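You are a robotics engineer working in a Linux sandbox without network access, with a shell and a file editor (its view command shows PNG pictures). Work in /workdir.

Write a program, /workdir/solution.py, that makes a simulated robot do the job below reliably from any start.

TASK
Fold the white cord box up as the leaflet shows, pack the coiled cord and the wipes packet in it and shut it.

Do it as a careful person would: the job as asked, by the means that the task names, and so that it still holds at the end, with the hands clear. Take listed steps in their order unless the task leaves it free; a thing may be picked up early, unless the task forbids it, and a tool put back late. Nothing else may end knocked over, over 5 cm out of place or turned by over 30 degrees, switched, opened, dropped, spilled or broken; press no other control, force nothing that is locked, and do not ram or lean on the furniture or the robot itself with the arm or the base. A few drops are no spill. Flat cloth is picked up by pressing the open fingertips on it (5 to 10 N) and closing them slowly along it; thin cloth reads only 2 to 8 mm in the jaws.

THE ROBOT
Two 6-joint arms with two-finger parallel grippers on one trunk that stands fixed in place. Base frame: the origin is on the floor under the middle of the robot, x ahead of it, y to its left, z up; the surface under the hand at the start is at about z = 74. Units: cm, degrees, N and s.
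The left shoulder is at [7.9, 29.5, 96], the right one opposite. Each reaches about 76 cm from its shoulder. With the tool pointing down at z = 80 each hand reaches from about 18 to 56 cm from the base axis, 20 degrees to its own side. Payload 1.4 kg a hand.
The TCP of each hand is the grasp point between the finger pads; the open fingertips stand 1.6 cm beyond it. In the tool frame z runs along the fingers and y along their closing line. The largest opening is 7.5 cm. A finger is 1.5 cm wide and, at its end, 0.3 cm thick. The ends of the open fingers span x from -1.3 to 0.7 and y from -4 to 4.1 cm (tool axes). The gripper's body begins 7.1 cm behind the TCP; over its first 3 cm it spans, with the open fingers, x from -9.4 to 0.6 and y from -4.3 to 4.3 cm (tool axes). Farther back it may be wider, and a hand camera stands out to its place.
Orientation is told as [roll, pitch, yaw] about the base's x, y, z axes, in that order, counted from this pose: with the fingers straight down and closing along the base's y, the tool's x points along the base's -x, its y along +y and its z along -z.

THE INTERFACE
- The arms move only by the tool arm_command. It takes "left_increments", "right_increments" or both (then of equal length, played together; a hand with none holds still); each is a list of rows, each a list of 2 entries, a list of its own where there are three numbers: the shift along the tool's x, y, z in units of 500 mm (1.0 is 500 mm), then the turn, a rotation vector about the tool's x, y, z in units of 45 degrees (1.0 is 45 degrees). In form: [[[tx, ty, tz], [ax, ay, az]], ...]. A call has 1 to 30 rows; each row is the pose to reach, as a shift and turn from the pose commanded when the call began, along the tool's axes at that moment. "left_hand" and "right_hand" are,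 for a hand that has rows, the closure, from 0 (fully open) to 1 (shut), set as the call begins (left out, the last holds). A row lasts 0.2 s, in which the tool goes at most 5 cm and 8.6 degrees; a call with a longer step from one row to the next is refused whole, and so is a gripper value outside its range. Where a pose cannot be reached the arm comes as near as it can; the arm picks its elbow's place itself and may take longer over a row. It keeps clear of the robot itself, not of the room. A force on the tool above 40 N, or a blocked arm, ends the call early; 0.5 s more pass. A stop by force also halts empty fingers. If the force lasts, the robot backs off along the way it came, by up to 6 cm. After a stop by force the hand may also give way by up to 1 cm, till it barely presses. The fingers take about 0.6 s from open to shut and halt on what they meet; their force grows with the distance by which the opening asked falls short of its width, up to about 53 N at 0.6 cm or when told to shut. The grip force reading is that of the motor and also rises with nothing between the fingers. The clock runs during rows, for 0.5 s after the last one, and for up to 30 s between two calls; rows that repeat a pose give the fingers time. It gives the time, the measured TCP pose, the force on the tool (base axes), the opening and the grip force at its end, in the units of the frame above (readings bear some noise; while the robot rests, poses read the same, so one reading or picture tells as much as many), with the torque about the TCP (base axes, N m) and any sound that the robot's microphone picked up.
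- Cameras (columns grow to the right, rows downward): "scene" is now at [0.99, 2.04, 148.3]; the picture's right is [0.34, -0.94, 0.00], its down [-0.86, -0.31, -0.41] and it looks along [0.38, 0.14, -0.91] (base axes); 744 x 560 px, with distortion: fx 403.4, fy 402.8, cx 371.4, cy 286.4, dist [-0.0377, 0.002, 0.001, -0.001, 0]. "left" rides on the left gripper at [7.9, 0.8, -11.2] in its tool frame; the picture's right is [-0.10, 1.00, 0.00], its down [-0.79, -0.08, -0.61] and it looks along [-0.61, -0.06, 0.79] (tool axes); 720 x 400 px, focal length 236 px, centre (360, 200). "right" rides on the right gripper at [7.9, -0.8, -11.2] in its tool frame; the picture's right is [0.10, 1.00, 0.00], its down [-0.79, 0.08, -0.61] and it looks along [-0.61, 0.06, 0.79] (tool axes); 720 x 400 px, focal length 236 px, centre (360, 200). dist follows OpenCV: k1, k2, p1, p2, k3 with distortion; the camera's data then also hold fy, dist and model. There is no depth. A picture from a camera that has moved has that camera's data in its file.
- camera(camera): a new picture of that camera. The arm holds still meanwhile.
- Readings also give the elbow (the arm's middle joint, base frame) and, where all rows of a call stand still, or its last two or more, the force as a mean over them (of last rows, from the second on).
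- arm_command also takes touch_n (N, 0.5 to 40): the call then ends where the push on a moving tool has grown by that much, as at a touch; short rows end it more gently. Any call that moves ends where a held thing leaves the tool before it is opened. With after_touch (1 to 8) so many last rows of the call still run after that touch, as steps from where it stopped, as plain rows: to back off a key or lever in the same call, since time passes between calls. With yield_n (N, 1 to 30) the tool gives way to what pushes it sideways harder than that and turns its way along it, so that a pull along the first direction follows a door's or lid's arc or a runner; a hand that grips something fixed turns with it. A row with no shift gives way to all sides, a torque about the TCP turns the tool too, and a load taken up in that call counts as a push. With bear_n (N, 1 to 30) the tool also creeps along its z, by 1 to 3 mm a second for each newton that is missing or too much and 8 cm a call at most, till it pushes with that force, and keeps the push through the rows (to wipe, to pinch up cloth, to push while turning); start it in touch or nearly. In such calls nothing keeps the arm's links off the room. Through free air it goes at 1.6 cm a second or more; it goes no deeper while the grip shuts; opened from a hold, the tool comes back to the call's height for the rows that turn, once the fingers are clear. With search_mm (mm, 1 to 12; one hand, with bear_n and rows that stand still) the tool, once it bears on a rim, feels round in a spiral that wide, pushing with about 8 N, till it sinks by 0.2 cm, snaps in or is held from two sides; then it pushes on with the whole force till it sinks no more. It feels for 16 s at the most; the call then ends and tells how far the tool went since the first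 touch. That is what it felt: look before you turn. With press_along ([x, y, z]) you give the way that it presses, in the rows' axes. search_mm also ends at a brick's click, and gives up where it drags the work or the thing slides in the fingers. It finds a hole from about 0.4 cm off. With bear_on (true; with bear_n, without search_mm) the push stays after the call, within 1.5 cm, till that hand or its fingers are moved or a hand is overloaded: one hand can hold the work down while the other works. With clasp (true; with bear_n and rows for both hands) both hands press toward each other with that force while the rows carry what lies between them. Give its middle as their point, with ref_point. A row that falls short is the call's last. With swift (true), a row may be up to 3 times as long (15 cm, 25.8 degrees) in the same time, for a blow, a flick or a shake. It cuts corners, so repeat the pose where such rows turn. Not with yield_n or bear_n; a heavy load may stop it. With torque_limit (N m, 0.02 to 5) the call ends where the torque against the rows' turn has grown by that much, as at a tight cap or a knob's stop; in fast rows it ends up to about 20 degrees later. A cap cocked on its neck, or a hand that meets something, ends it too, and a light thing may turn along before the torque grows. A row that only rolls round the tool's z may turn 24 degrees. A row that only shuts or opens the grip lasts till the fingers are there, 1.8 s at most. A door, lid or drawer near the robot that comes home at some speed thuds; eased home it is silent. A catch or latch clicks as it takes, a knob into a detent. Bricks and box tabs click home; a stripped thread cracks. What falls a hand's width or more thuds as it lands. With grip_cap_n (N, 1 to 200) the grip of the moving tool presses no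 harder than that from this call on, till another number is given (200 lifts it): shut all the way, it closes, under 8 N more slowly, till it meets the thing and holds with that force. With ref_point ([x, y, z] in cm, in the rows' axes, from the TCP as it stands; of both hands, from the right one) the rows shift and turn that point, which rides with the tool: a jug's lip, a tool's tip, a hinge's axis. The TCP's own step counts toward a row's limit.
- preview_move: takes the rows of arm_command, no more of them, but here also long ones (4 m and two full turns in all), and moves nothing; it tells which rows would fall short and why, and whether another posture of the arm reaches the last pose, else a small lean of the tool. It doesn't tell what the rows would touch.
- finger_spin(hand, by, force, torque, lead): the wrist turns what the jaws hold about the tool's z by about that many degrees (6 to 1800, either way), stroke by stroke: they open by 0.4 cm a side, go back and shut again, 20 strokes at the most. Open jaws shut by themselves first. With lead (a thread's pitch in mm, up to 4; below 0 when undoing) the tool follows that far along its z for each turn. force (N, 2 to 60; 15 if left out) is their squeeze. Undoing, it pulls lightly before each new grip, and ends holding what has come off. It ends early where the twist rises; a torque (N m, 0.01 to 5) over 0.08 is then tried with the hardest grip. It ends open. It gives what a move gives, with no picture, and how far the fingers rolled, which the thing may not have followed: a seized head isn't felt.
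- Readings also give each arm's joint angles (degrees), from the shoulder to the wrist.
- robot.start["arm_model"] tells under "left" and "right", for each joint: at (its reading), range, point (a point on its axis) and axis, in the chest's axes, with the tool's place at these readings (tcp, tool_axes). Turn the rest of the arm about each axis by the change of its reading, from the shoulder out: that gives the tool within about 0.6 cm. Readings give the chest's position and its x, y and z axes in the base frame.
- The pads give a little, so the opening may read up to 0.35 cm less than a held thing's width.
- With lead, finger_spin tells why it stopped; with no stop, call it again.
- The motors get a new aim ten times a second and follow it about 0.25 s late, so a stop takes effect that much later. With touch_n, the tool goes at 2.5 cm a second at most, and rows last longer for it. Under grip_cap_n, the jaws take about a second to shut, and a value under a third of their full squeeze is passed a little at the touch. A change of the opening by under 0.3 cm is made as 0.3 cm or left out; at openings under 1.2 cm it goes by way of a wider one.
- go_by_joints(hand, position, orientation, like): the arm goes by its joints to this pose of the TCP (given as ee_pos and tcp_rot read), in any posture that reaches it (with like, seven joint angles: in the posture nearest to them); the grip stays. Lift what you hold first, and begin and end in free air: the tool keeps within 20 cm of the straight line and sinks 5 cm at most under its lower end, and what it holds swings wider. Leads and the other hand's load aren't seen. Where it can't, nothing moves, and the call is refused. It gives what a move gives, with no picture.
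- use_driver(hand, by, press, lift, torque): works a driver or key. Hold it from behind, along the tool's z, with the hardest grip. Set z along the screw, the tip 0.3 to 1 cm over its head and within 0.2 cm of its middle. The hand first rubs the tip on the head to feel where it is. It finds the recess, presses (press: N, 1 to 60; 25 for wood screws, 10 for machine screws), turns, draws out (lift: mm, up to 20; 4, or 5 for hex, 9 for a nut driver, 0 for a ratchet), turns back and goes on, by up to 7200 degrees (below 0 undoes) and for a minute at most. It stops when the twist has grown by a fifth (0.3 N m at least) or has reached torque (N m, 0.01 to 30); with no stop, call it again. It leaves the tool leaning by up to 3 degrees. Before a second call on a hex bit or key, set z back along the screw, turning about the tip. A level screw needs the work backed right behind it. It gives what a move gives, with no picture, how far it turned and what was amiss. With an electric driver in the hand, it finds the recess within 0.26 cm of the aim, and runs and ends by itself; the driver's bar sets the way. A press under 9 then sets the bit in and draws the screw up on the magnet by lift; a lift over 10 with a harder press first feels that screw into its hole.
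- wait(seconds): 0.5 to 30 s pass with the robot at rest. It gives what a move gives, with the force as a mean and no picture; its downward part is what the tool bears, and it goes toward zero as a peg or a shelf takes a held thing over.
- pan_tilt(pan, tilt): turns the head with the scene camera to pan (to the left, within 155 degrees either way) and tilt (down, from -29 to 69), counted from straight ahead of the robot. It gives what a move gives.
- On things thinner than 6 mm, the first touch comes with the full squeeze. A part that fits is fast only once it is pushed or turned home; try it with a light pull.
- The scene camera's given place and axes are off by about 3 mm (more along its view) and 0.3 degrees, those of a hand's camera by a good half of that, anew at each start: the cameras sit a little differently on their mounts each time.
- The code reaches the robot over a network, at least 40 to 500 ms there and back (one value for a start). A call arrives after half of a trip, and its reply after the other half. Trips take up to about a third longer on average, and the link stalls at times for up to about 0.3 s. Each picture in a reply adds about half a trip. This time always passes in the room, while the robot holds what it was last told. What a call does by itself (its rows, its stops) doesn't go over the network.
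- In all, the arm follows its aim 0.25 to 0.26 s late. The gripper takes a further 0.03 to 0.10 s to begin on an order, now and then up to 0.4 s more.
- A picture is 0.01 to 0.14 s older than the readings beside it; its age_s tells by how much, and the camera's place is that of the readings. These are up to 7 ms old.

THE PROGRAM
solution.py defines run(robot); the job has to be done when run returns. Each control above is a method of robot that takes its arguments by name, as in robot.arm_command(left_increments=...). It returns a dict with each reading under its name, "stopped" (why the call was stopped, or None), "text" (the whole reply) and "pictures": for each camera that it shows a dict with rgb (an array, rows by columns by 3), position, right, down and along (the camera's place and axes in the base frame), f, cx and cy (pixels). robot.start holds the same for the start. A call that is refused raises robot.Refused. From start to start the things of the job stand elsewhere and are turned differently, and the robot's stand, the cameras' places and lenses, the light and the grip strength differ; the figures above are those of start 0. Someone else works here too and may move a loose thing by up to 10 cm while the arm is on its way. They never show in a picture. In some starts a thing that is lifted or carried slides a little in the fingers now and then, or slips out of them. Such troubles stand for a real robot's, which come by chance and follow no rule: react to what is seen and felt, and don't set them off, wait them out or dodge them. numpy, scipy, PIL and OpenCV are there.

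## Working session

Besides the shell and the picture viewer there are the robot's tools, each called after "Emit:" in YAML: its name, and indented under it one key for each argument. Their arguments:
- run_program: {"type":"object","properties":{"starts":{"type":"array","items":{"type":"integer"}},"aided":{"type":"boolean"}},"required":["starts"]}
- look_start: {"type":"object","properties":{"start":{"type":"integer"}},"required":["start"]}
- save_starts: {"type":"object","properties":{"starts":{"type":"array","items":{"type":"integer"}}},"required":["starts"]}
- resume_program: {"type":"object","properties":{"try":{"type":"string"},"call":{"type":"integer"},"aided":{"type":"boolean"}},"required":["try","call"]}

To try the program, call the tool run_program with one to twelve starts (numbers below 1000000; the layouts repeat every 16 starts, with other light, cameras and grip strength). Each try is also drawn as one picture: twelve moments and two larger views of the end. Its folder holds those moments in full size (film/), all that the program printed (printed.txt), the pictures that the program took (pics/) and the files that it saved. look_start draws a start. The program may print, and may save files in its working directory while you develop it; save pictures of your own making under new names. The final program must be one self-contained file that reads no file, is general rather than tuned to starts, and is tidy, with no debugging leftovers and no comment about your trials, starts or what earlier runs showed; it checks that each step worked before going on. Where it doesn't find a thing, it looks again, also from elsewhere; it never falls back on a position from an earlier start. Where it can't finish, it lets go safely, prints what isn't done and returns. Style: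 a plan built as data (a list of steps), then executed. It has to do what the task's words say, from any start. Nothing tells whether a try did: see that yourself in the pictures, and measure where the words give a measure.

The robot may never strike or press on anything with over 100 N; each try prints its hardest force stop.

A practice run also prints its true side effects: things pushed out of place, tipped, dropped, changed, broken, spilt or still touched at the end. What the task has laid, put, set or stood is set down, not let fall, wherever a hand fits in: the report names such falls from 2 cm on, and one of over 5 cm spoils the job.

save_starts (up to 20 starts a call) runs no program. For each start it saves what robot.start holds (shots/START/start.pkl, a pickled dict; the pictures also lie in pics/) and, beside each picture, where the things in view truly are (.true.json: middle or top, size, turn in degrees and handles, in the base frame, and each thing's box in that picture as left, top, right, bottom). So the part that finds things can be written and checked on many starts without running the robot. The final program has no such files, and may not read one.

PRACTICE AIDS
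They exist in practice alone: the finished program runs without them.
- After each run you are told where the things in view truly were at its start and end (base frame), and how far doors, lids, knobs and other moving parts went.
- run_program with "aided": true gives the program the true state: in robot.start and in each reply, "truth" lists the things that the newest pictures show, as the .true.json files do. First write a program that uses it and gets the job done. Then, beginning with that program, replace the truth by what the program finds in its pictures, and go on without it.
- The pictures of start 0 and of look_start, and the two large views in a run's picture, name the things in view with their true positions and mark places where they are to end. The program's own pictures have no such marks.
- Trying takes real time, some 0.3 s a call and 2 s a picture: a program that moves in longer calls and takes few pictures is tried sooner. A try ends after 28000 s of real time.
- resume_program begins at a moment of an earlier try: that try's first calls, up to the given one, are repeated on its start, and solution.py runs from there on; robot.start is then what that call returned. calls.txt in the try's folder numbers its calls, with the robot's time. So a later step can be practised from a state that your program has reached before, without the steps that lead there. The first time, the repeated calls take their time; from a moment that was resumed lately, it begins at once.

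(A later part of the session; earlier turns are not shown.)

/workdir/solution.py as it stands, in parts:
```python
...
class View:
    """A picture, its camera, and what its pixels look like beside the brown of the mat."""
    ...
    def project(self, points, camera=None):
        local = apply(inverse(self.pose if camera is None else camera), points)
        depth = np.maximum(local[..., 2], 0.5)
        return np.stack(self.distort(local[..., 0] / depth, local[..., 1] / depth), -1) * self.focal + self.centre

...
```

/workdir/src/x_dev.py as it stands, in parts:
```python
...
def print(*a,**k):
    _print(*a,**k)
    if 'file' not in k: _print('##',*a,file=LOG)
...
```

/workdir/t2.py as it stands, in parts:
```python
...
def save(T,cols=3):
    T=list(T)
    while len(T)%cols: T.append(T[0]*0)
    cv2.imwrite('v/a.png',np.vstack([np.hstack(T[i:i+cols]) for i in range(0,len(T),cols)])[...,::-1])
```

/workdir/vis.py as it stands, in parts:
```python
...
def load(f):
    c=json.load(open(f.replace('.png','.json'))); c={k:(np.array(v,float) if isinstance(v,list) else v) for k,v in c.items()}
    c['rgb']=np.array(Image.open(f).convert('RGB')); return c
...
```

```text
truly, at the start (base frame, cm): white cord box middle [36.4, -3.4, 74.1], turned -107.0 degrees; coiled cord middle [42.6, 20.0, 74.8], turned -80.0 degrees; white cord box inside top [36.6, -3.4, 74.3], turned -107.0 degrees; wipes packet middle [38.6, -26.6, 74.8], turned -45.0 degrees; white cord box left front ear middle [31.0, 9.4, 74.1], turned to -0.0 degrees (shut 90.0, open 0.0); white cord box right back ear middle [41.6, -16.1, 74.1], turned to 0.0 degrees (shut 90.0, open 0.0); white cord box left side middle [39.5, 6.9, 74.1], turned to -0.0 degrees (shut 90.0, open 0.0); white cord box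 right side middle [33.3, -13.7, 74.1], turned to -0.0 degrees (shut 90.0, open 0.0); white cord box front wall middle [28.1, -0.9, 74.1], turned to -0.0 degrees (shut 90.0, open 0.0); white cord box wall top middle [25.6, -0.2, 74.1], turned to -0.0 degrees (shut 90.0, open 0.0); white cord box inner wall middle [23.0, 0.6, 74.1], turned to 0.0 degrees (shut 90.0, open 0.0); white cord box right lid wing middle [50.0, -17.5, 74.1], turned to 0.0 degrees (shut 90.0, open 0.0); white cord box left back ear middle [47.7, 4.5, 74.1], turned to 0.0 degrees (shut 90.0, open 0.0); white cord box right front ear middle [24.9, -11.2, 74.1], turned to -0.0 degrees (shut 90.0, open 0.0); white cord box back wall middle [44.7, -5.8, 74.1], turned to -0.0 degrees (shut 90.0, open 0.0); white cord box lid middle [52.4, -8.1, 74.1], turned to -0.0 degrees (shut 90.0, open 0.0)
truly, at the end (base frame, cm): coiled cord middle [36.4, 4.2, 75.1], turned 158.0 degrees; white cord box inside top [33.7, 4.1, 74.3], turned 0.0 degrees; orange patch cord middle [29.3, -46.0, 74.2]; orange plug middle [42.9, -43.6, 74.5], turned -90.0 degrees; orange plug middle [42.9, -48.4, 74.5], turned -90.0 degrees; blue patch cord middle [28.9, -55.4, 74.2]; blue plug middle [42.5, -53.0, 74.5], turned -90.0 degrees; white cord box back wall middle [33.7, 10.3, 76.5], turned to 87.3 degrees (shut 90.0, open 0.0); blue plug middle [42.5, -57.8, 74.5], turned -90.0 degrees; white cord box lid middle [33.7, 4.7, 78.8], turned to 93.4 degrees (shut 90.0, open 0.0); white cord box left lid wing middle [25.7, 4.5, 77.0], turned to 88.2 degrees (shut 90.0, open 0.0); white cord box left side middle [25.2, 4.0, 76.5], turned to 89.3 degrees (shut 90.0, open 0.0); teal plug middle [42.9, -62.4, 74.5], turned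 -90.0 degrees; white cord box wall top middle [33.6, -2.0, 78.9], turned to 83.2 degrees (shut 90.0, open 0.0); light source middle [56.8, -56.0, 78.6], turned -90.0 degrees; white cord box right side middle [42.1, 3.9, 76.5], turned to 89.3 degrees (shut 90.0, open 0.0)
truly, parts that move: white cord box left front ear turns from 90 (shut) to 0 (open) degrees: -0 at the start, -8.5 to 164.2 on the way, 89.6 at the end; white cord box right back ear turns from 90 (shut) to 0 (open) degrees: 0 at the start, -9.3 to 159.2 on the way, 89.4 at the end; white cord box left side turns from 90 (shut) to 0 (open) degrees: -0 at the start, -0.2 to 138.6 on the way, 89.3 at the end; white cord box right side turns from 90 (shut) to 0 (open) degrees: -0 at the start, -0 to 139 on the way, 89.3 at the end; white cord box front wall turns from 90 (shut) to 0 (open) degrees: -0 at the start, -0 to 93.3 on the way, 89.4 at the end; white cord box wall top turns from 90 (shut) to 0 (open) degrees: -0 at the start, -0 to 97.7 on the way, 83.2 at the end; white cord box inner wall turns from 90 (shut) to 0 (open) degrees: 0 at the start, 0 to 110.3 on the way, 95.9 at the end; white cord box right lid wing turns from 90 (shut) to 0 (open) degrees: 0 at the start, -0.1 to 147.5 on the way, 87.6 at the end
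Could not gauge the left hand in steep poses: the hand does not hold the wipes.
The box is folded, packed and shut.

start 171: the program ran to its end; ended at 1164 s after 851 calls; force stops 0; side effects: none; picture: runs/105_start171/film.png
truly, at the start (base frame, cm): white cord box middle [29.5, -6.8, 74.1], turned -79.0 degrees; coiled cord middle [46.8, 16.6, 74.8], turned 171.0 degrees; white cord box inside top [29.6, -6.8, 74.3], turned -79.0 degrees; wipes packet middle [26.5, -30.4, 74.8], turned 140.0 degrees; white cord box right side middle [31.6, -17.3, 74.1], turned to -0.0 degrees (shut 90.0, open 0.0); white cord box right front ear middle [22.9, -19.1, 74.1], turned to -0.0 degrees (shut 90.0, open 0.0); white cord box front wall middle [21.0, -8.5, 74.1], turned to -0.0 degrees (shut 90.0, open 0.0); white cord box right back ear middle [40.0, -15.6, 74.1], turned to 0.0 degrees (shut 90.0, open 0.0); white cord box wall top middle [18.4, -9.0, 74.1], turned to -0.0 degrees (shut 90.0, open 0.0); white cord box inner wall middle [15.8, -9.6, 74.1], turned to -0.0 degrees (shut 90.0, open 0.0); white cord box back wall middle [37.9, -5.1, 74.1], turned to -0.0 degrees (shut 90.0, open 0.0); white cord box right lid wing middle [48.1, -12.9, 74.1], turned to 0.0 degrees (shut 90.0, open 0.0); white cord box left side middle [27.3, 3.8, 74.1], turned to 0.0 degrees (shut 90.0, open 0.0); white cord box left front ear middle [18.7, 2.0, 74.1], turned to -0.0 degrees (shut 90.0, open 0.0); white cord box lid middle [45.9, -3.5, 74.1], turned to -0.0 degrees (shut 90.0, open 0.0); white cord box left back ear middle [35.7, 5.4, 74.1], turned to 0.0 degrees (shut 90.0, open 0.0)
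truly, at the end (base frame, cm): coiled cord middle [36.3, 4.4, 75.1], turned -16.0 degrees; white cord box inside top [33.9, 4.2, 74.3], turned 0.0 degrees; orange patch cord middle [29.3, -46.0, 74.2]; orange plug middle [42.9, -43.6, 74.5], turned -90.0 degrees; orange plug middle [42.9, -48.4, 74.5], turned -90.0 degrees; blue patch cord middle [28.9, -55.4, 74.2]; blue plug middle [42.5, -53.0, 74.5], turned -90.0 degrees; white cord box back wall middle [33.9, 10.4, 76.5], turned to 87.3 degrees (shut 90.0, open 0.0); blue plug middle [42.5, -57.8, 74.5], turned -90.0 degrees; white cord box lid middle [33.9, 4.7, 78.8], turned to 93.0 degrees (shut 90.0, open 0.0); white cord box left lid wing middle [25.9, 4.4, 77.1], turned to 88.8 degrees (shut 90.0, open 0.0); white cord box left side middle [25.5, 4.0, 76.5], turned to 89.3 degrees (shut 90.0, open 0.0); teal plug middle [42.9, -62.4, 74.5], turned -90.0 degrees; white cord box wall top middle [33.9, -2.0, 78.9], turned to 83.1 degrees (shut 90.0, open 0.0); light source middle [56.8, -56.0, 78.6], turned -90.0 degrees; white cord box right lid wing middle [41.9, 4.4, 77.1], turned to 87.8 degrees (shut 90.0, open 0.0)
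truly, parts that move: white cord box right side turns from 90 (shut) to 0 (open) degrees: -0 at the start, -0 to 139.2 on the way, 89.3 at the end; white cord box right front ear turns from 90 (shut) to 0 (open) degrees: -0 at the start, -9.9 to 155 on the way, 89.6 at the end; white cord box front wall turns from 90 (shut) to 0 (open) degrees: -0 at the start, -0 to 92.8 on the way, 89.4 at the end; white cord box right back ear turns from 90 (shut) to 0 (open) degrees: 0 at the start, -9.9 to 158.9 on the way, 89.4 at the end; white cord box wall top turns from 90 (shut) to 0 (open) degrees: -0 at the start, -0 to 97.5 on the way, 83.1 at the end; white cord box inner wall turns from 90 (shut) to 0 (open) degrees: -0 at the start, -0 to 100.7 on the way, 96 at the end; white cord box back wall turns from 90 (shut) to 0 (open) degrees: -0 at the start, -10.4 to 90.5 on the way, 87.3 at the end; white cord box right lid wing turns from 90 (shut) to 0 (open) degrees: 0 at the start, -0.9 to 147.8 on the way, 87.8 at the end
The box is folded, packed and shut.

start 172: the program ran to its end; ended at 1155 s after 851 calls; force stops 0; side effects: none; picture: runs/105_start172/film.png
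truly, at the start (base frame, cm): white cord box middle [33.0, 5.1, 74.1], turned -98.0 degrees; coiled cord middle [42.6, 23.3, 74.8], turned 98.0 degrees; white cord box inside top [33.1, 5.1, 74.3], turned -98.0 degrees; wipes packet middle [34.7, -21.9, 74.8], turned 41.0 degrees; white cord box right side middle [31.5, -5.6, 74.1], turned to 0.0 degrees (shut 90.0, open 0.0); white cord box right back ear middle [40.0, -6.7, 74.1], turned to 0.0 degrees (shut 90.0, open 0.0); white cord box right front ear middle [22.7, -4.3, 74.1], turned to -0.0 degrees (shut 90.0, open 0.0); white cord box back wall middle [41.5, 3.9, 74.1], turned to -0.0 degrees (shut 90.0, open 0.0); white cord box right lid wing middle [48.5, -6.9, 74.1], turned to 0.0 degrees (shut 90.0, open 0.0); white cord box front wall middle [24.4, 6.3, 74.1], turned to -0.0 degrees (shut 90.0, open 0.0); white cord box wall top middle [21.8, 6.7, 74.1], turned to -0.0 degrees (shut 90.0, open 0.0); white cord box inner wall middle [19.2, 7.0, 74.1], turned to -0.0 degrees (shut 90.0, open 0.0); white cord box lid middle [49.5, 2.8, 74.1], turned to -0.0 degrees (shut 90.0, open 0.0); white cord box left side middle [34.5, 15.8, 74.1], turned to 0.0 degrees (shut 90.0, open 0.0); white cord box left back ear middle [43.0, 14.5, 74.1], turned to 0.0 degrees (shut 90.0, open 0.0); orange patch cord middle [34.3, -36.0, 74.2]
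truly, at the end (base frame, cm): coiled cord middle [36.5, 4.6, 75.1], turned -18.0 degrees; white cord box inside top [33.7, 4.3, 74.3], turned 0.0 degrees; wipes packet middle [28.6, 3.6, 75.1], turned 90.0 degrees; orange patch cord middle [34.3, -36.0, 74.2]; blue patch cord middle [33.9, -45.4, 74.2]; orange plug middle [47.9, -33.6, 74.5], turned -90.0 degrees; orange plug middle [47.9, -38.4, 74.5], turned -90.0 degrees; blue plug middle [47.5, -43.0, 74.5], turned -90.0 degrees; blue plug middle [47.5, -47.8, 74.5], turned -90.0 degrees; white cord box back wall middle [33.7, 10.5, 76.5], turned to 87.4 degrees (shut 90.0, open 0.0); teal plug middle [47.9, -52.4, 74.5], turned -90.0 degrees; white cord box lid middle [33.7, 4.8, 78.7], turned to 94.4 degrees (shut 90.0, open 0.0); white cord box left lid wing middle [25.7, 4.5, 76.9], turned to 88.7 degrees (shut 90.0, open 0.0); white cord box left side middle [25.3, 4.0, 76.5], turned to 89.6 degrees (shut 90.0, open 0.0); light source middle [61.8, -46.0, 78.6], turned -90.0 degrees; white cord box wall top middle [33.8, -1.8, 78.9], turned to 82.6 degrees (shut 90.0, open 0.0)
truly, parts that move: white cord box right side turns from 90 (shut) to 0 (open) degrees: 0 at the start, 0 to 139.5 on the way, 89.6 at the end; white cord box right back ear turns from 90 (shut) to 0 (open) degrees: 0 at the start, -10.4 to 162.2 on the way, 89.3 at the end; white cord box right front ear turns from 90 (shut) to 0 (open) degrees: -0 at the start, -10.5 to 152 on the way, 89.6 at the end; white cord box back wall turns from 90 (shut) to 0 (open) degrees: -0 at the start, -8.5 to 90.5 on the way, 87.4 at the end; white cord box right lid wing turns from 90 (shut) to 0 (open) degrees: 0 at the start, -0.6 to 149.4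 on the way, 88.4 at the end; white cord box front wall turns from 90 (shut) to 0 (open) degrees: -0 at the start, -0.1 to 93 on the way, 89.4 at the end; white cord box wall top turns from 90 (shut) to 0 (open) degrees: -0 at the start, -0 to 97.6 on the way, 82.6 at the end; white cord box inner wall turns from 90 (shut) to 0 (open) degrees: -0 at the start, -0 to 107.4 on the way, 96.4 at the end
Could not gauge the left hand in steep poses: the hand does not hold the wipes.
The box is folded, packed and shut.

start 173: the program ran to its end; ended at 1352 s after 825 calls; force stops 1, the hardest at 40 N; side effects: none; picture: runs/105_start173/film.png
truly, at the start (base frame, cm): white cord box middle [33.7, -0.2, 74.1], turned -86.0 degrees; coiled cord middle [42.0, 29.0, 74.8], turned -109.0 degrees; white cord box inside top [33.8, -0.2, 74.3], turned -86.0 degrees; wipes packet middle [37.1, -25.8, 74.8], turned 27.0 degrees; white cord box right front ear middle [25.5, -11.5, 74.1], turned to -0.0 degrees (shut 90.0, open 0.0); white cord box front wall middle [25.0, -0.8, 74.1], turned to -0.0 degrees (shut 90.0, open 0.0); white cord box wall top middle [22.4, -0.9, 74.1], turned to -0.0 degrees (shut 90.0, open 0.0); white cord box inner wall middle [19.7, -1.1, 74.1], turned to 0.0 degrees (shut 90.0, open 0.0); white cord box right side middle [34.4, -10.9, 74.1], turned to -0.0 degrees (shut 90.0, open 0.0); white cord box left front ear middle [24.1, 10.0, 74.1], turned to -0.0 degrees (shut 90.0, open 0.0); white cord box right back ear middle [42.9, -10.3, 74.1], turned to 0.0 degrees (shut 90.0, open 0.0); white cord box back wall middle [42.3, 0.4, 74.1], turned to -0.0 degrees (shut 90.0, open 0.0); white cord box left side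 middle [32.9, 10.6, 74.1], turned to -0.0 degrees (shut 90.0, open 0.0); white cord box left back ear middle [41.5, 11.1, 74.1], turned to 0.0 degrees (shut 90.0, open 0.0); white cord box right lid wing middle [51.3, -8.7, 74.1], turned to 0.0 degrees (shut 90.0, open 0.0); white cord box lid middle [50.3, 0.9, 74.1], turned to -0.0 degrees (shut 90.0, open 0.0)
truly, at the end (base frame, cm): coiled cord middle [36.4, 4.6, 75.1], turned 165.0 degrees; white cord box inside top [33.3, 3.9, 74.3], turned 0.0 degrees; orange patch cord middle [29.3, -41.0, 74.2]; orange plug middle [42.9, -38.6, 74.5], turned -90.0 degrees; blue patch cord middle [28.9, -50.4, 74.2]; orange plug middle [42.9, -43.4, 74.5], turned -90.0 degrees; blue plug middle [42.5, -48.0, 74.5], turned -90.0 degrees; blue plug middle [42.5, -52.8, 74.5], turned -90.0 degrees; white cord box back wall middle [33.3, 10.1, 76.5], turned to 87.5 degrees (shut 90.0, open 0.0); teal plug middle [42.9, -57.4, 74.5], turned -90.0 degrees; white cord box lid middle [33.3, 4.5, 78.6], turned to 94.7 degrees (shut 90.0, open 0.0); light source middle [56.8, -51.0, 78.6], turned -90.0 degrees; white cord box left lid wing middle [25.3, 4.2, 76.9], turned to 88.5 degrees (shut 90.0, open 0.0); white cord box left side middle [24.9, 3.7, 76.5], turned to 89.6 degrees (shut 90.0, open 0.0); white cord box wall top middle [33.3, -2.2, 78.9], turned to 83.3 degrees (shut 90.0, open 0.0); white cord box right lid wing middle [41.3, 4.2, 76.9], turned to 87.7 degrees (shut 90.0, open 0.0)
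truly, parts that move: white cord box right front ear turns from 90 (shut) to 0 (open) degrees: -0 at the start, -7.8 to 160.1 on the way, 89.6 at the end; white cord box front wall turns from 90 (shut) to 0 (open) degrees: -0 at the start, -0 to 93.2 on the way, 89.4 at the end; white cord box wall top turns from 90 (shut) to 0 (open) degrees: -0 at the start, -0 to 99 on the way, 83.3 at the end; white cord box inner wall turns from 90 (shut) to 0 (open) degrees: 0 at the start, 0 to 109.9 on the way, 95.8 at the end; white cord box right side turns from 90 (shut) to 0 (open) degrees: -0 at the start, -0 to 138.3 on the way, 89.6 at the end; white cord box left front ear turns from 90 (shut) to 0 (open) degrees: -0 at the start, -10.3 to 163.3 on the way, 89.6 at the end; white cord box right back ear turns from 90 (shut) to 0 (open) degrees: 0 at the start, -7.8 to 156 on the way, 89.4 at the end; white cord box back wall turns from 90 (shut) to 0 (open) degrees: -0 at the start, -11.4 to 90.6 on the way, 87.5 at the end
The box is folded, packed and shut.

start 174: the program ran to its end; ended at 1226 s after 857 calls; force stops 0; side effects: none; picture: runs/105_start174/film.png
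truly, at the start (base frame, cm): white cord box middle [28.1, 5.0, 74.1], turned -97.0 degrees; coiled cord middle [41.5, 25.6, 74.8], turned 137.0 degrees; white cord box inside top [28.2, 5.0, 74.3], turned -97.0 degrees; wipes packet middle [34.0, -15.7, 74.8], turned -133.0 degrees; blue patch cord middle [28.9, -45.4, 74.2]; orange patch cord middle [29.3, -36.0, 74.2]; blue plug middle [42.5, -43.0, 74.5], turned -90.0 degrees; blue plug middle [42.5, -47.8, 74.5], turned -90.0 degrees; orange plug middle [42.9, -38.4, 74.5], turned -90.0 degrees; white cord box left side middle [29.4, 15.7, 74.1], turned to 0.0 degrees (shut 90.0, open 0.0); white cord box left back ear middle [37.9, 14.6, 74.1], turned to 0.0 degrees (shut 90.0, open 0.0); orange plug middle [42.9, -33.6, 74.5], turned -90.0 degrees; teal plug middle [42.9, -52.4, 74.5], turned -90.0 degrees; white cord box left front ear middle [20.7, 16.8, 74.1], turned to -0.0 degrees (shut 90.0, open 0.0); white cord box left lid wing middle [46.2, 12.5, 74.1], turned to 0.0 degrees (shut 90.0, open 0.0); white cord box back wall middle [36.6, 3.9, 74.1], turned to -0.0 degrees (shut 90.0, open 0.0)
truly, at the end (base frame, cm): coiled cord middle [35.8, 3.8, 75.1], turned -13.0 degrees; white cord box inside top [33.4, 3.7, 74.3], turned 0.0 degrees; orange patch cord middle [29.3, -36.0, 74.2]; blue patch cord middle [28.9, -45.4, 74.2]; orange plug middle [42.9, -33.6, 74.5], turned -90.0 degrees; orange plug middle [42.9, -38.4, 74.5], turned -90.0 degrees; blue plug middle [42.5, -43.0, 74.5], turned -90.0 degrees; blue plug middle [42.5, -47.8, 74.5], turned -90.0 degrees; teal plug middle [42.9, -52.4, 74.5], turned -90.0 degrees; white cord box back wall middle [33.4, 9.9, 76.5], turned to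 87.5 degrees (shut 90.0, open 0.0); light source middle [56.8, -46.0, 78.6], turned -90.0 degrees; white cord box lid middle [33.4, 4.3, 78.6], turned to 94.6 degrees (shut 90.0, open 0.0); white cord box left lid wing middle [25.4, 4.0, 76.9], turned to 89.2 degrees (shut 90.0, open 0.0); white cord box left side middle [24.9, 3.5, 76.5], turned to 89.6 degrees (shut 90.0, open 0.0); white cord box wall top middle [33.4, -2.4, 78.9], turned to 83.8 degrees (shut 90.0, open 0.0); white cord box right lid wing middle [41.4, 4.0, 76.9], turned to 87.8 degrees (shut 90.0, open 0.0)
truly, parts that move: white cord box left side turns from 90 (shut) to 0 (open) degrees: 0 at the start, -0.1 to 138 on the way, 89.6 at the end; white cord box left back ear turns from 90 (shut) to 0 (open) degrees: 0 at the start, -7.2 to 162.6 on the way, 89.3 at the end; white cord box left front ear turns from 90 (shut) to 0 (open) degrees: -0 at the start, -7.3 to 163.6 on the way, 89.6 at the end; white cord box left lid wing turns from 90 (shut) to 0 (open) degrees: 0 at the start, 0 to 151.7 on the way, 89.2 at the end; white cord box back wall turns from 90 (shut) to 0 (open) degrees: -0 at the start, -10.9 to 90.6 on the way, 87.5 at the end; white cord box lid turns from 90 (shut) to 0 (open) degrees: -0 at the start, -5.4 to 94.6 on the way, 94.6 at the end; white cord box lid flap turns from 90 (shut) to 0 (open) degrees: 0 at the start, -16.3 to 115.4 on the way, 85.1 at the end; white cord box front wall turns from 90 (shut) to 0 (open) degrees: -0 at the start, -0 to 92.9 on the way, 89.4 at the end
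The box is folded, packed and shut.

start 175: the program ran to its end; ended at 1344 s after 835 calls; force stops 0; side effects: none; picture: runs/105_start175/film.png
truly, at the start (base frame, cm): white cord box middle [33.9, 4.4, 74.1], turned -108.0 degrees; coiled cord middle [43.9, 28.2, 74.8], turned -123.0 degrees; white cord box inside top [34.0, 4.3, 74.3], turned -108.0 degrees; wipes packet middle [33.1, -24.5, 74.8], turned 44.0 degrees; white cord box left side middle [37.2, 14.6, 74.1], turned to -0.0 degrees (shut 90.0, open 0.0); white cord box right side middle [30.5, -5.8, 74.1], turned to 0.0 degrees (shut 90.0, open 0.0); white cord box left front ear middle [28.8, 17.4, 74.1], turned to -0.0 degrees (shut 90.0, open 0.0); white cord box right back ear middle [38.7, -8.5, 74.1], turned to 0.0 degrees (shut 90.0, open 0.0); white cord box right front ear middle [22.1, -3.1, 74.1], turned to -0.0 degrees (shut 90.0, open 0.0); white cord box left back ear middle [45.4, 12.0, 74.1], turned to 0.0 degrees (shut 90.0, open 0.0); white cord box front wall middle [25.7, 7.1, 74.1], turned to -0.0 degrees (shut 90.0, open 0.0); white cord box wall top middle [23.1, 7.9, 74.1], turned to -0.0 degrees (shut 90.0, open 0.0); white cord box right lid wing middle [47.0, -10.1, 74.1], turned to 0.0 degrees (shut 90.0, open 0.0); white cord box back wall middle [42.1, 1.7, 74.1], turned to -0.0 degrees (shut 90.0, open 0.0); white cord box inner wall middle [20.6, 8.7, 74.1], turned to -0.0 degrees (shut 90.0, open 0.0); white cord box left lid wing middle [53.0, 8.3, 74.1], turned to 0.0 degrees (shut 90.0, open 0.0)
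truly, at the end (base frame, cm): coiled cord middle [36.7, 3.5, 75.1], turned 159.0 degrees; white cord box inside top [34.0, 3.6, 74.3], turned 0.0 degrees; wipes packet middle [29.2, 2.9, 75.1], turned 90.0 degrees; orange patch cord middle [34.3, -41.0, 74.2]; blue patch cord middle [33.9, -50.4, 74.2]; orange plug middle [47.9, -38.6, 74.5], turned -90.0 degrees; orange plug middle [47.9, -43.4, 74.5], turned -90.0 degrees; blue plug middle [47.5, -48.0, 74.5], turned -90.0 degrees; white cord box back wall middle [34.0, 9.8, 76.5], turned to 87.4 degrees (shut 90.0, open 0.0); blue plug middle [47.5, -52.8, 74.5], turned -90.0 degrees; white cord box lid middle [34.0, 4.2, 78.7], turned to 93.9 degrees (shut 90.0, open 0.0); teal plug middle [47.9, -57.4, 74.5], turned -90.0 degrees; white cord box left lid wing middle [26.0, 4.0, 77.0], turned to 89.1 degrees (shut 90.0, open 0.0); white cord box left side middle [25.6, 3.5, 76.5], turned to 89.5 degrees (shut 90.0, open 0.0); white cord box wall top middle [34.0, -2.5, 78.9], turned to 84.2 degrees (shut 90.0, open 0.0); white cord box right lid wing middle [42.0, 3.9, 77.0], turned to 88.6 degrees (shut 90.0, open 0.0)
truly, parts that move: white cord box left side turns from 90 (shut) to 0 (open) degrees: -0 at the start, -0.2 to 138.5 on the way, 89.5 at the end; white cord box right side turns from 90 (shut) to 0 (open) degrees: 0 at the start, 0 to 138.1 on the way, 89.5 at the end; white cord box left front ear turns from 90 (shut) to 0 (open) degrees: -0 at the start, -8.4 to 163.4 on the way, 89.6 at the end; white cord box right back ear turns from 90 (shut) to 0 (open) degrees: 0 at the start, -7.4 to 158.8 on the way, 89.3 at the end; white cord box right front ear turns from 90 (shut) to 0 (open)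 degrees: -0 at the start, -7.4 to 157.9 on the way, 89.6 at the end; white cord box left back ear turns from 90 (shut) to 0 (open) degrees: 0 at the start, -8.3 to 164.8 on the way, 89.3 at the end; white cord box front wall turns from 90 (shut) to 0 (open) degrees: -0 at the start, -0 to 93.1 on the way, 89.4 at the end; white cord box wall top turns from 90 (shut) to 0 (open) degrees: -0 at the start, -0 to 97.5 on the way, 84.2 at the end
The box is folded, packed and shut.
```

```bash
cd /workdir; cmp solution.py final_v5.py && cmp solution.py runs/105_start175/solution.py && echo same; python3 - <<'E'
import glob,json,sys,numpy as np
from PIL import Image,ImageDraw
import final_v5 as S
W=Image.new('RGB',(6*320,4*260))
for i,r in enumerate(sorted(glob.glob('runs/105_start*'))):
    fs=sorted(glob.glob(r+'/pics/*_scene.png'),key=lambda f:int(f.split('/')[-1].split('_')[0]))
    ns=[int(f.split('/')[-1].split('_')[0]) for f in fs]
    k=max(j for j in range(len(ns)-1) if ns[j+1]-ns[j]>60)
    for j,f in enumerate((fs[k],fs[-1])):
        d=json.load(open(f[:-4]+'.json'));im=Image.open(f).convert('RGB');d['rgb']=np.array(im)
        x,y=S.View(d).project(np.array([34,7,76.]))
        c=im.crop((int(x-80),int(y-65),int(x+80),int(y+65))).resize((320,260),Image.LANCZOS)
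        ImageDraw.Draw(c).text((4,4),r[-3:]+' '+f.split('/')[-1],fill=(255,255,0))
        W.paste(c,(((i%3)*2+j)*320,(i//3)*260))
    print(r,ns[k-4:])
W.save('v/a.png')
E
grep -n "open(\|pickle\|start [0-9]\|TODO\|debug" solution.py; grep -n "^import\|^from" solution.py
```

```text
same
runs/105_start163 [775, 776, 777, 778, 780, 871, 883]
runs/105_start164 [757, 758, 759, 760, 762, 853, 872]
runs/105_start165 [775, 776, 777, 778, 780, 860, 882]
runs/105_start167 [769, 770, 771, 772, 774, 879, 890]
runs/105_start168 [773, 774, 775, 776, 778, 883, 901]
runs/105_start170 [792, 793, 794, 795, 797, 886, 902]
runs/105_start171 [781, 782, 783, 784, 786, 876, 891]
runs/105_start172 [778, 779, 780, 781, 783, 870, 888]
runs/105_start173 [754, 755, 756, 757, 759, 850, 868]
runs/105_start174 [763, 764, 765, 766, 768, 883, 898]
runs/105_start175 [761, 762, 763, 764, 766, 861, 877]
runs/105_start194 [792, 793, 794, 795, 797, 918, 943]
2:import re
3:from contextlib import contextmanager
4:from itertools import chain, product, takewhile
6:import cv2
7:import numpy as np
8:from scipy.ndimage import map_coordinates
9:from scipy.optimize import least_squares
10:from scipy.spatial import ConvexHull
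11:from scipy.spatial.transform import Rotation
```

View /workdir/v/a.png

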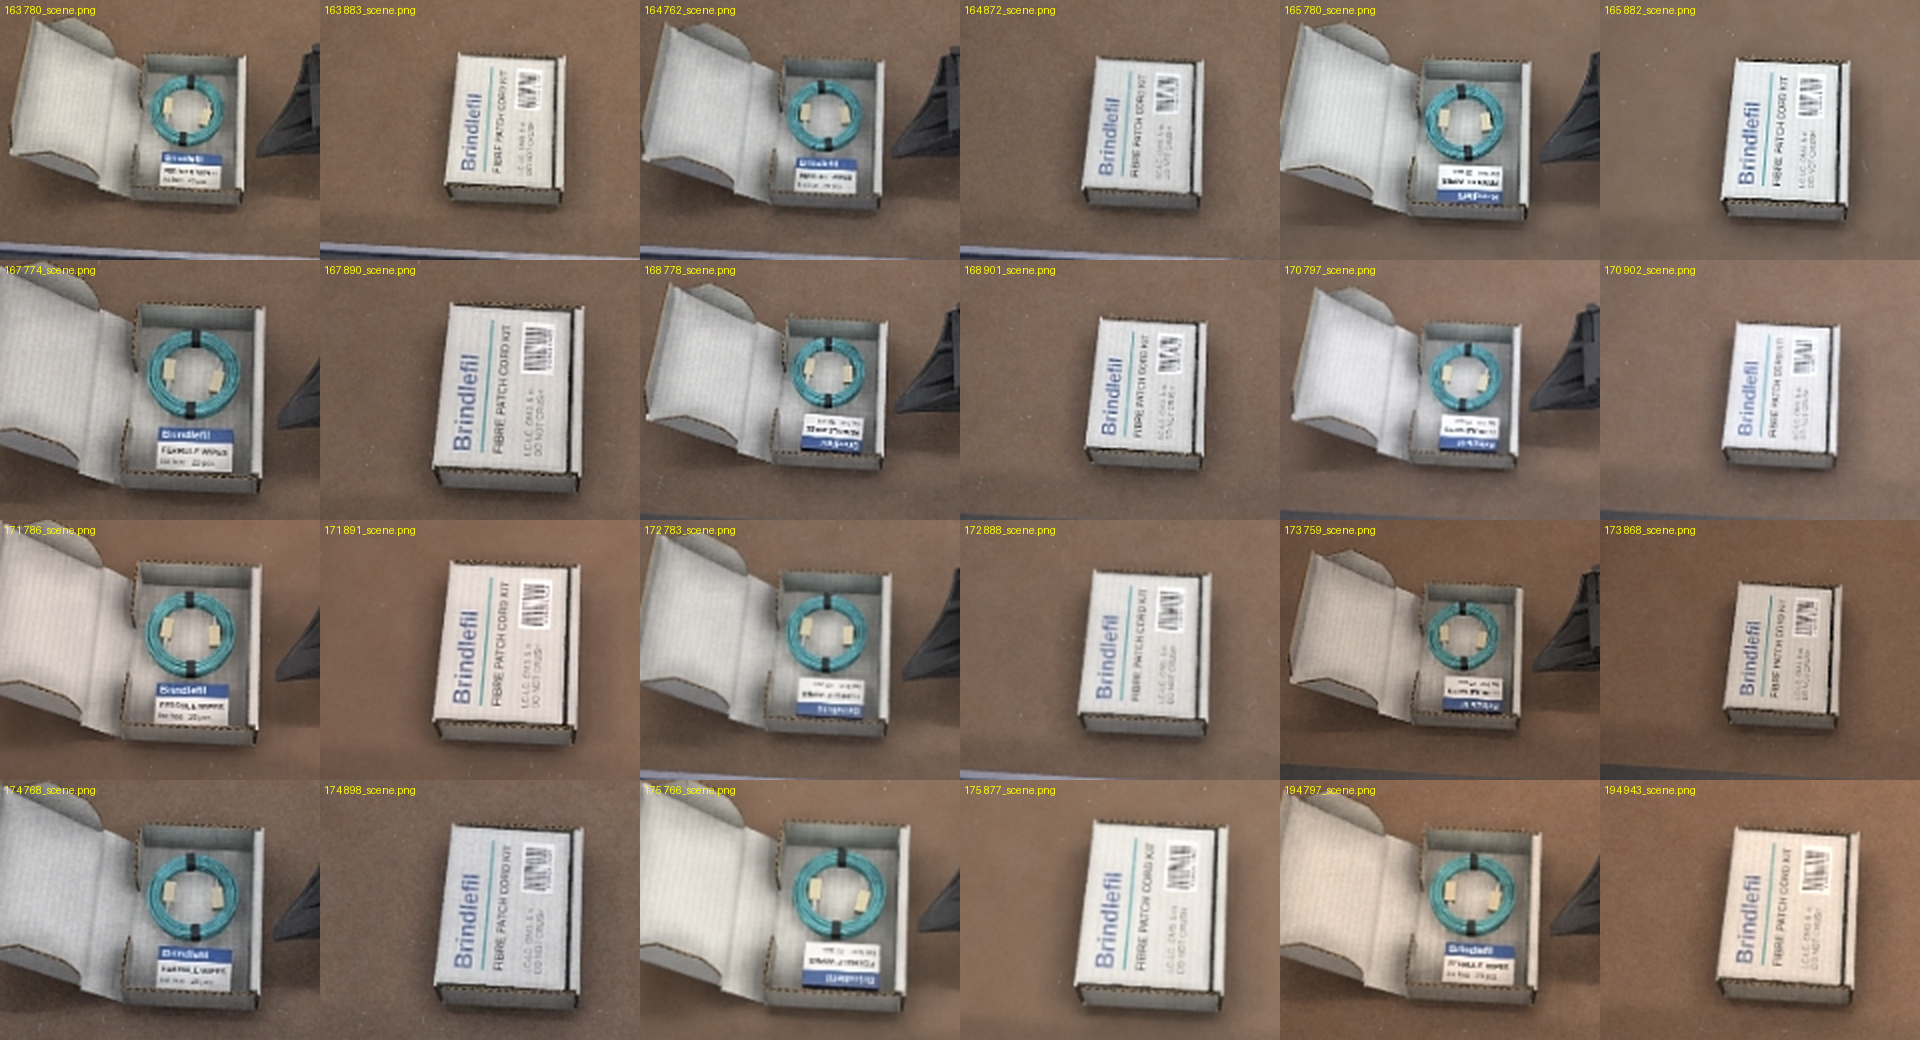

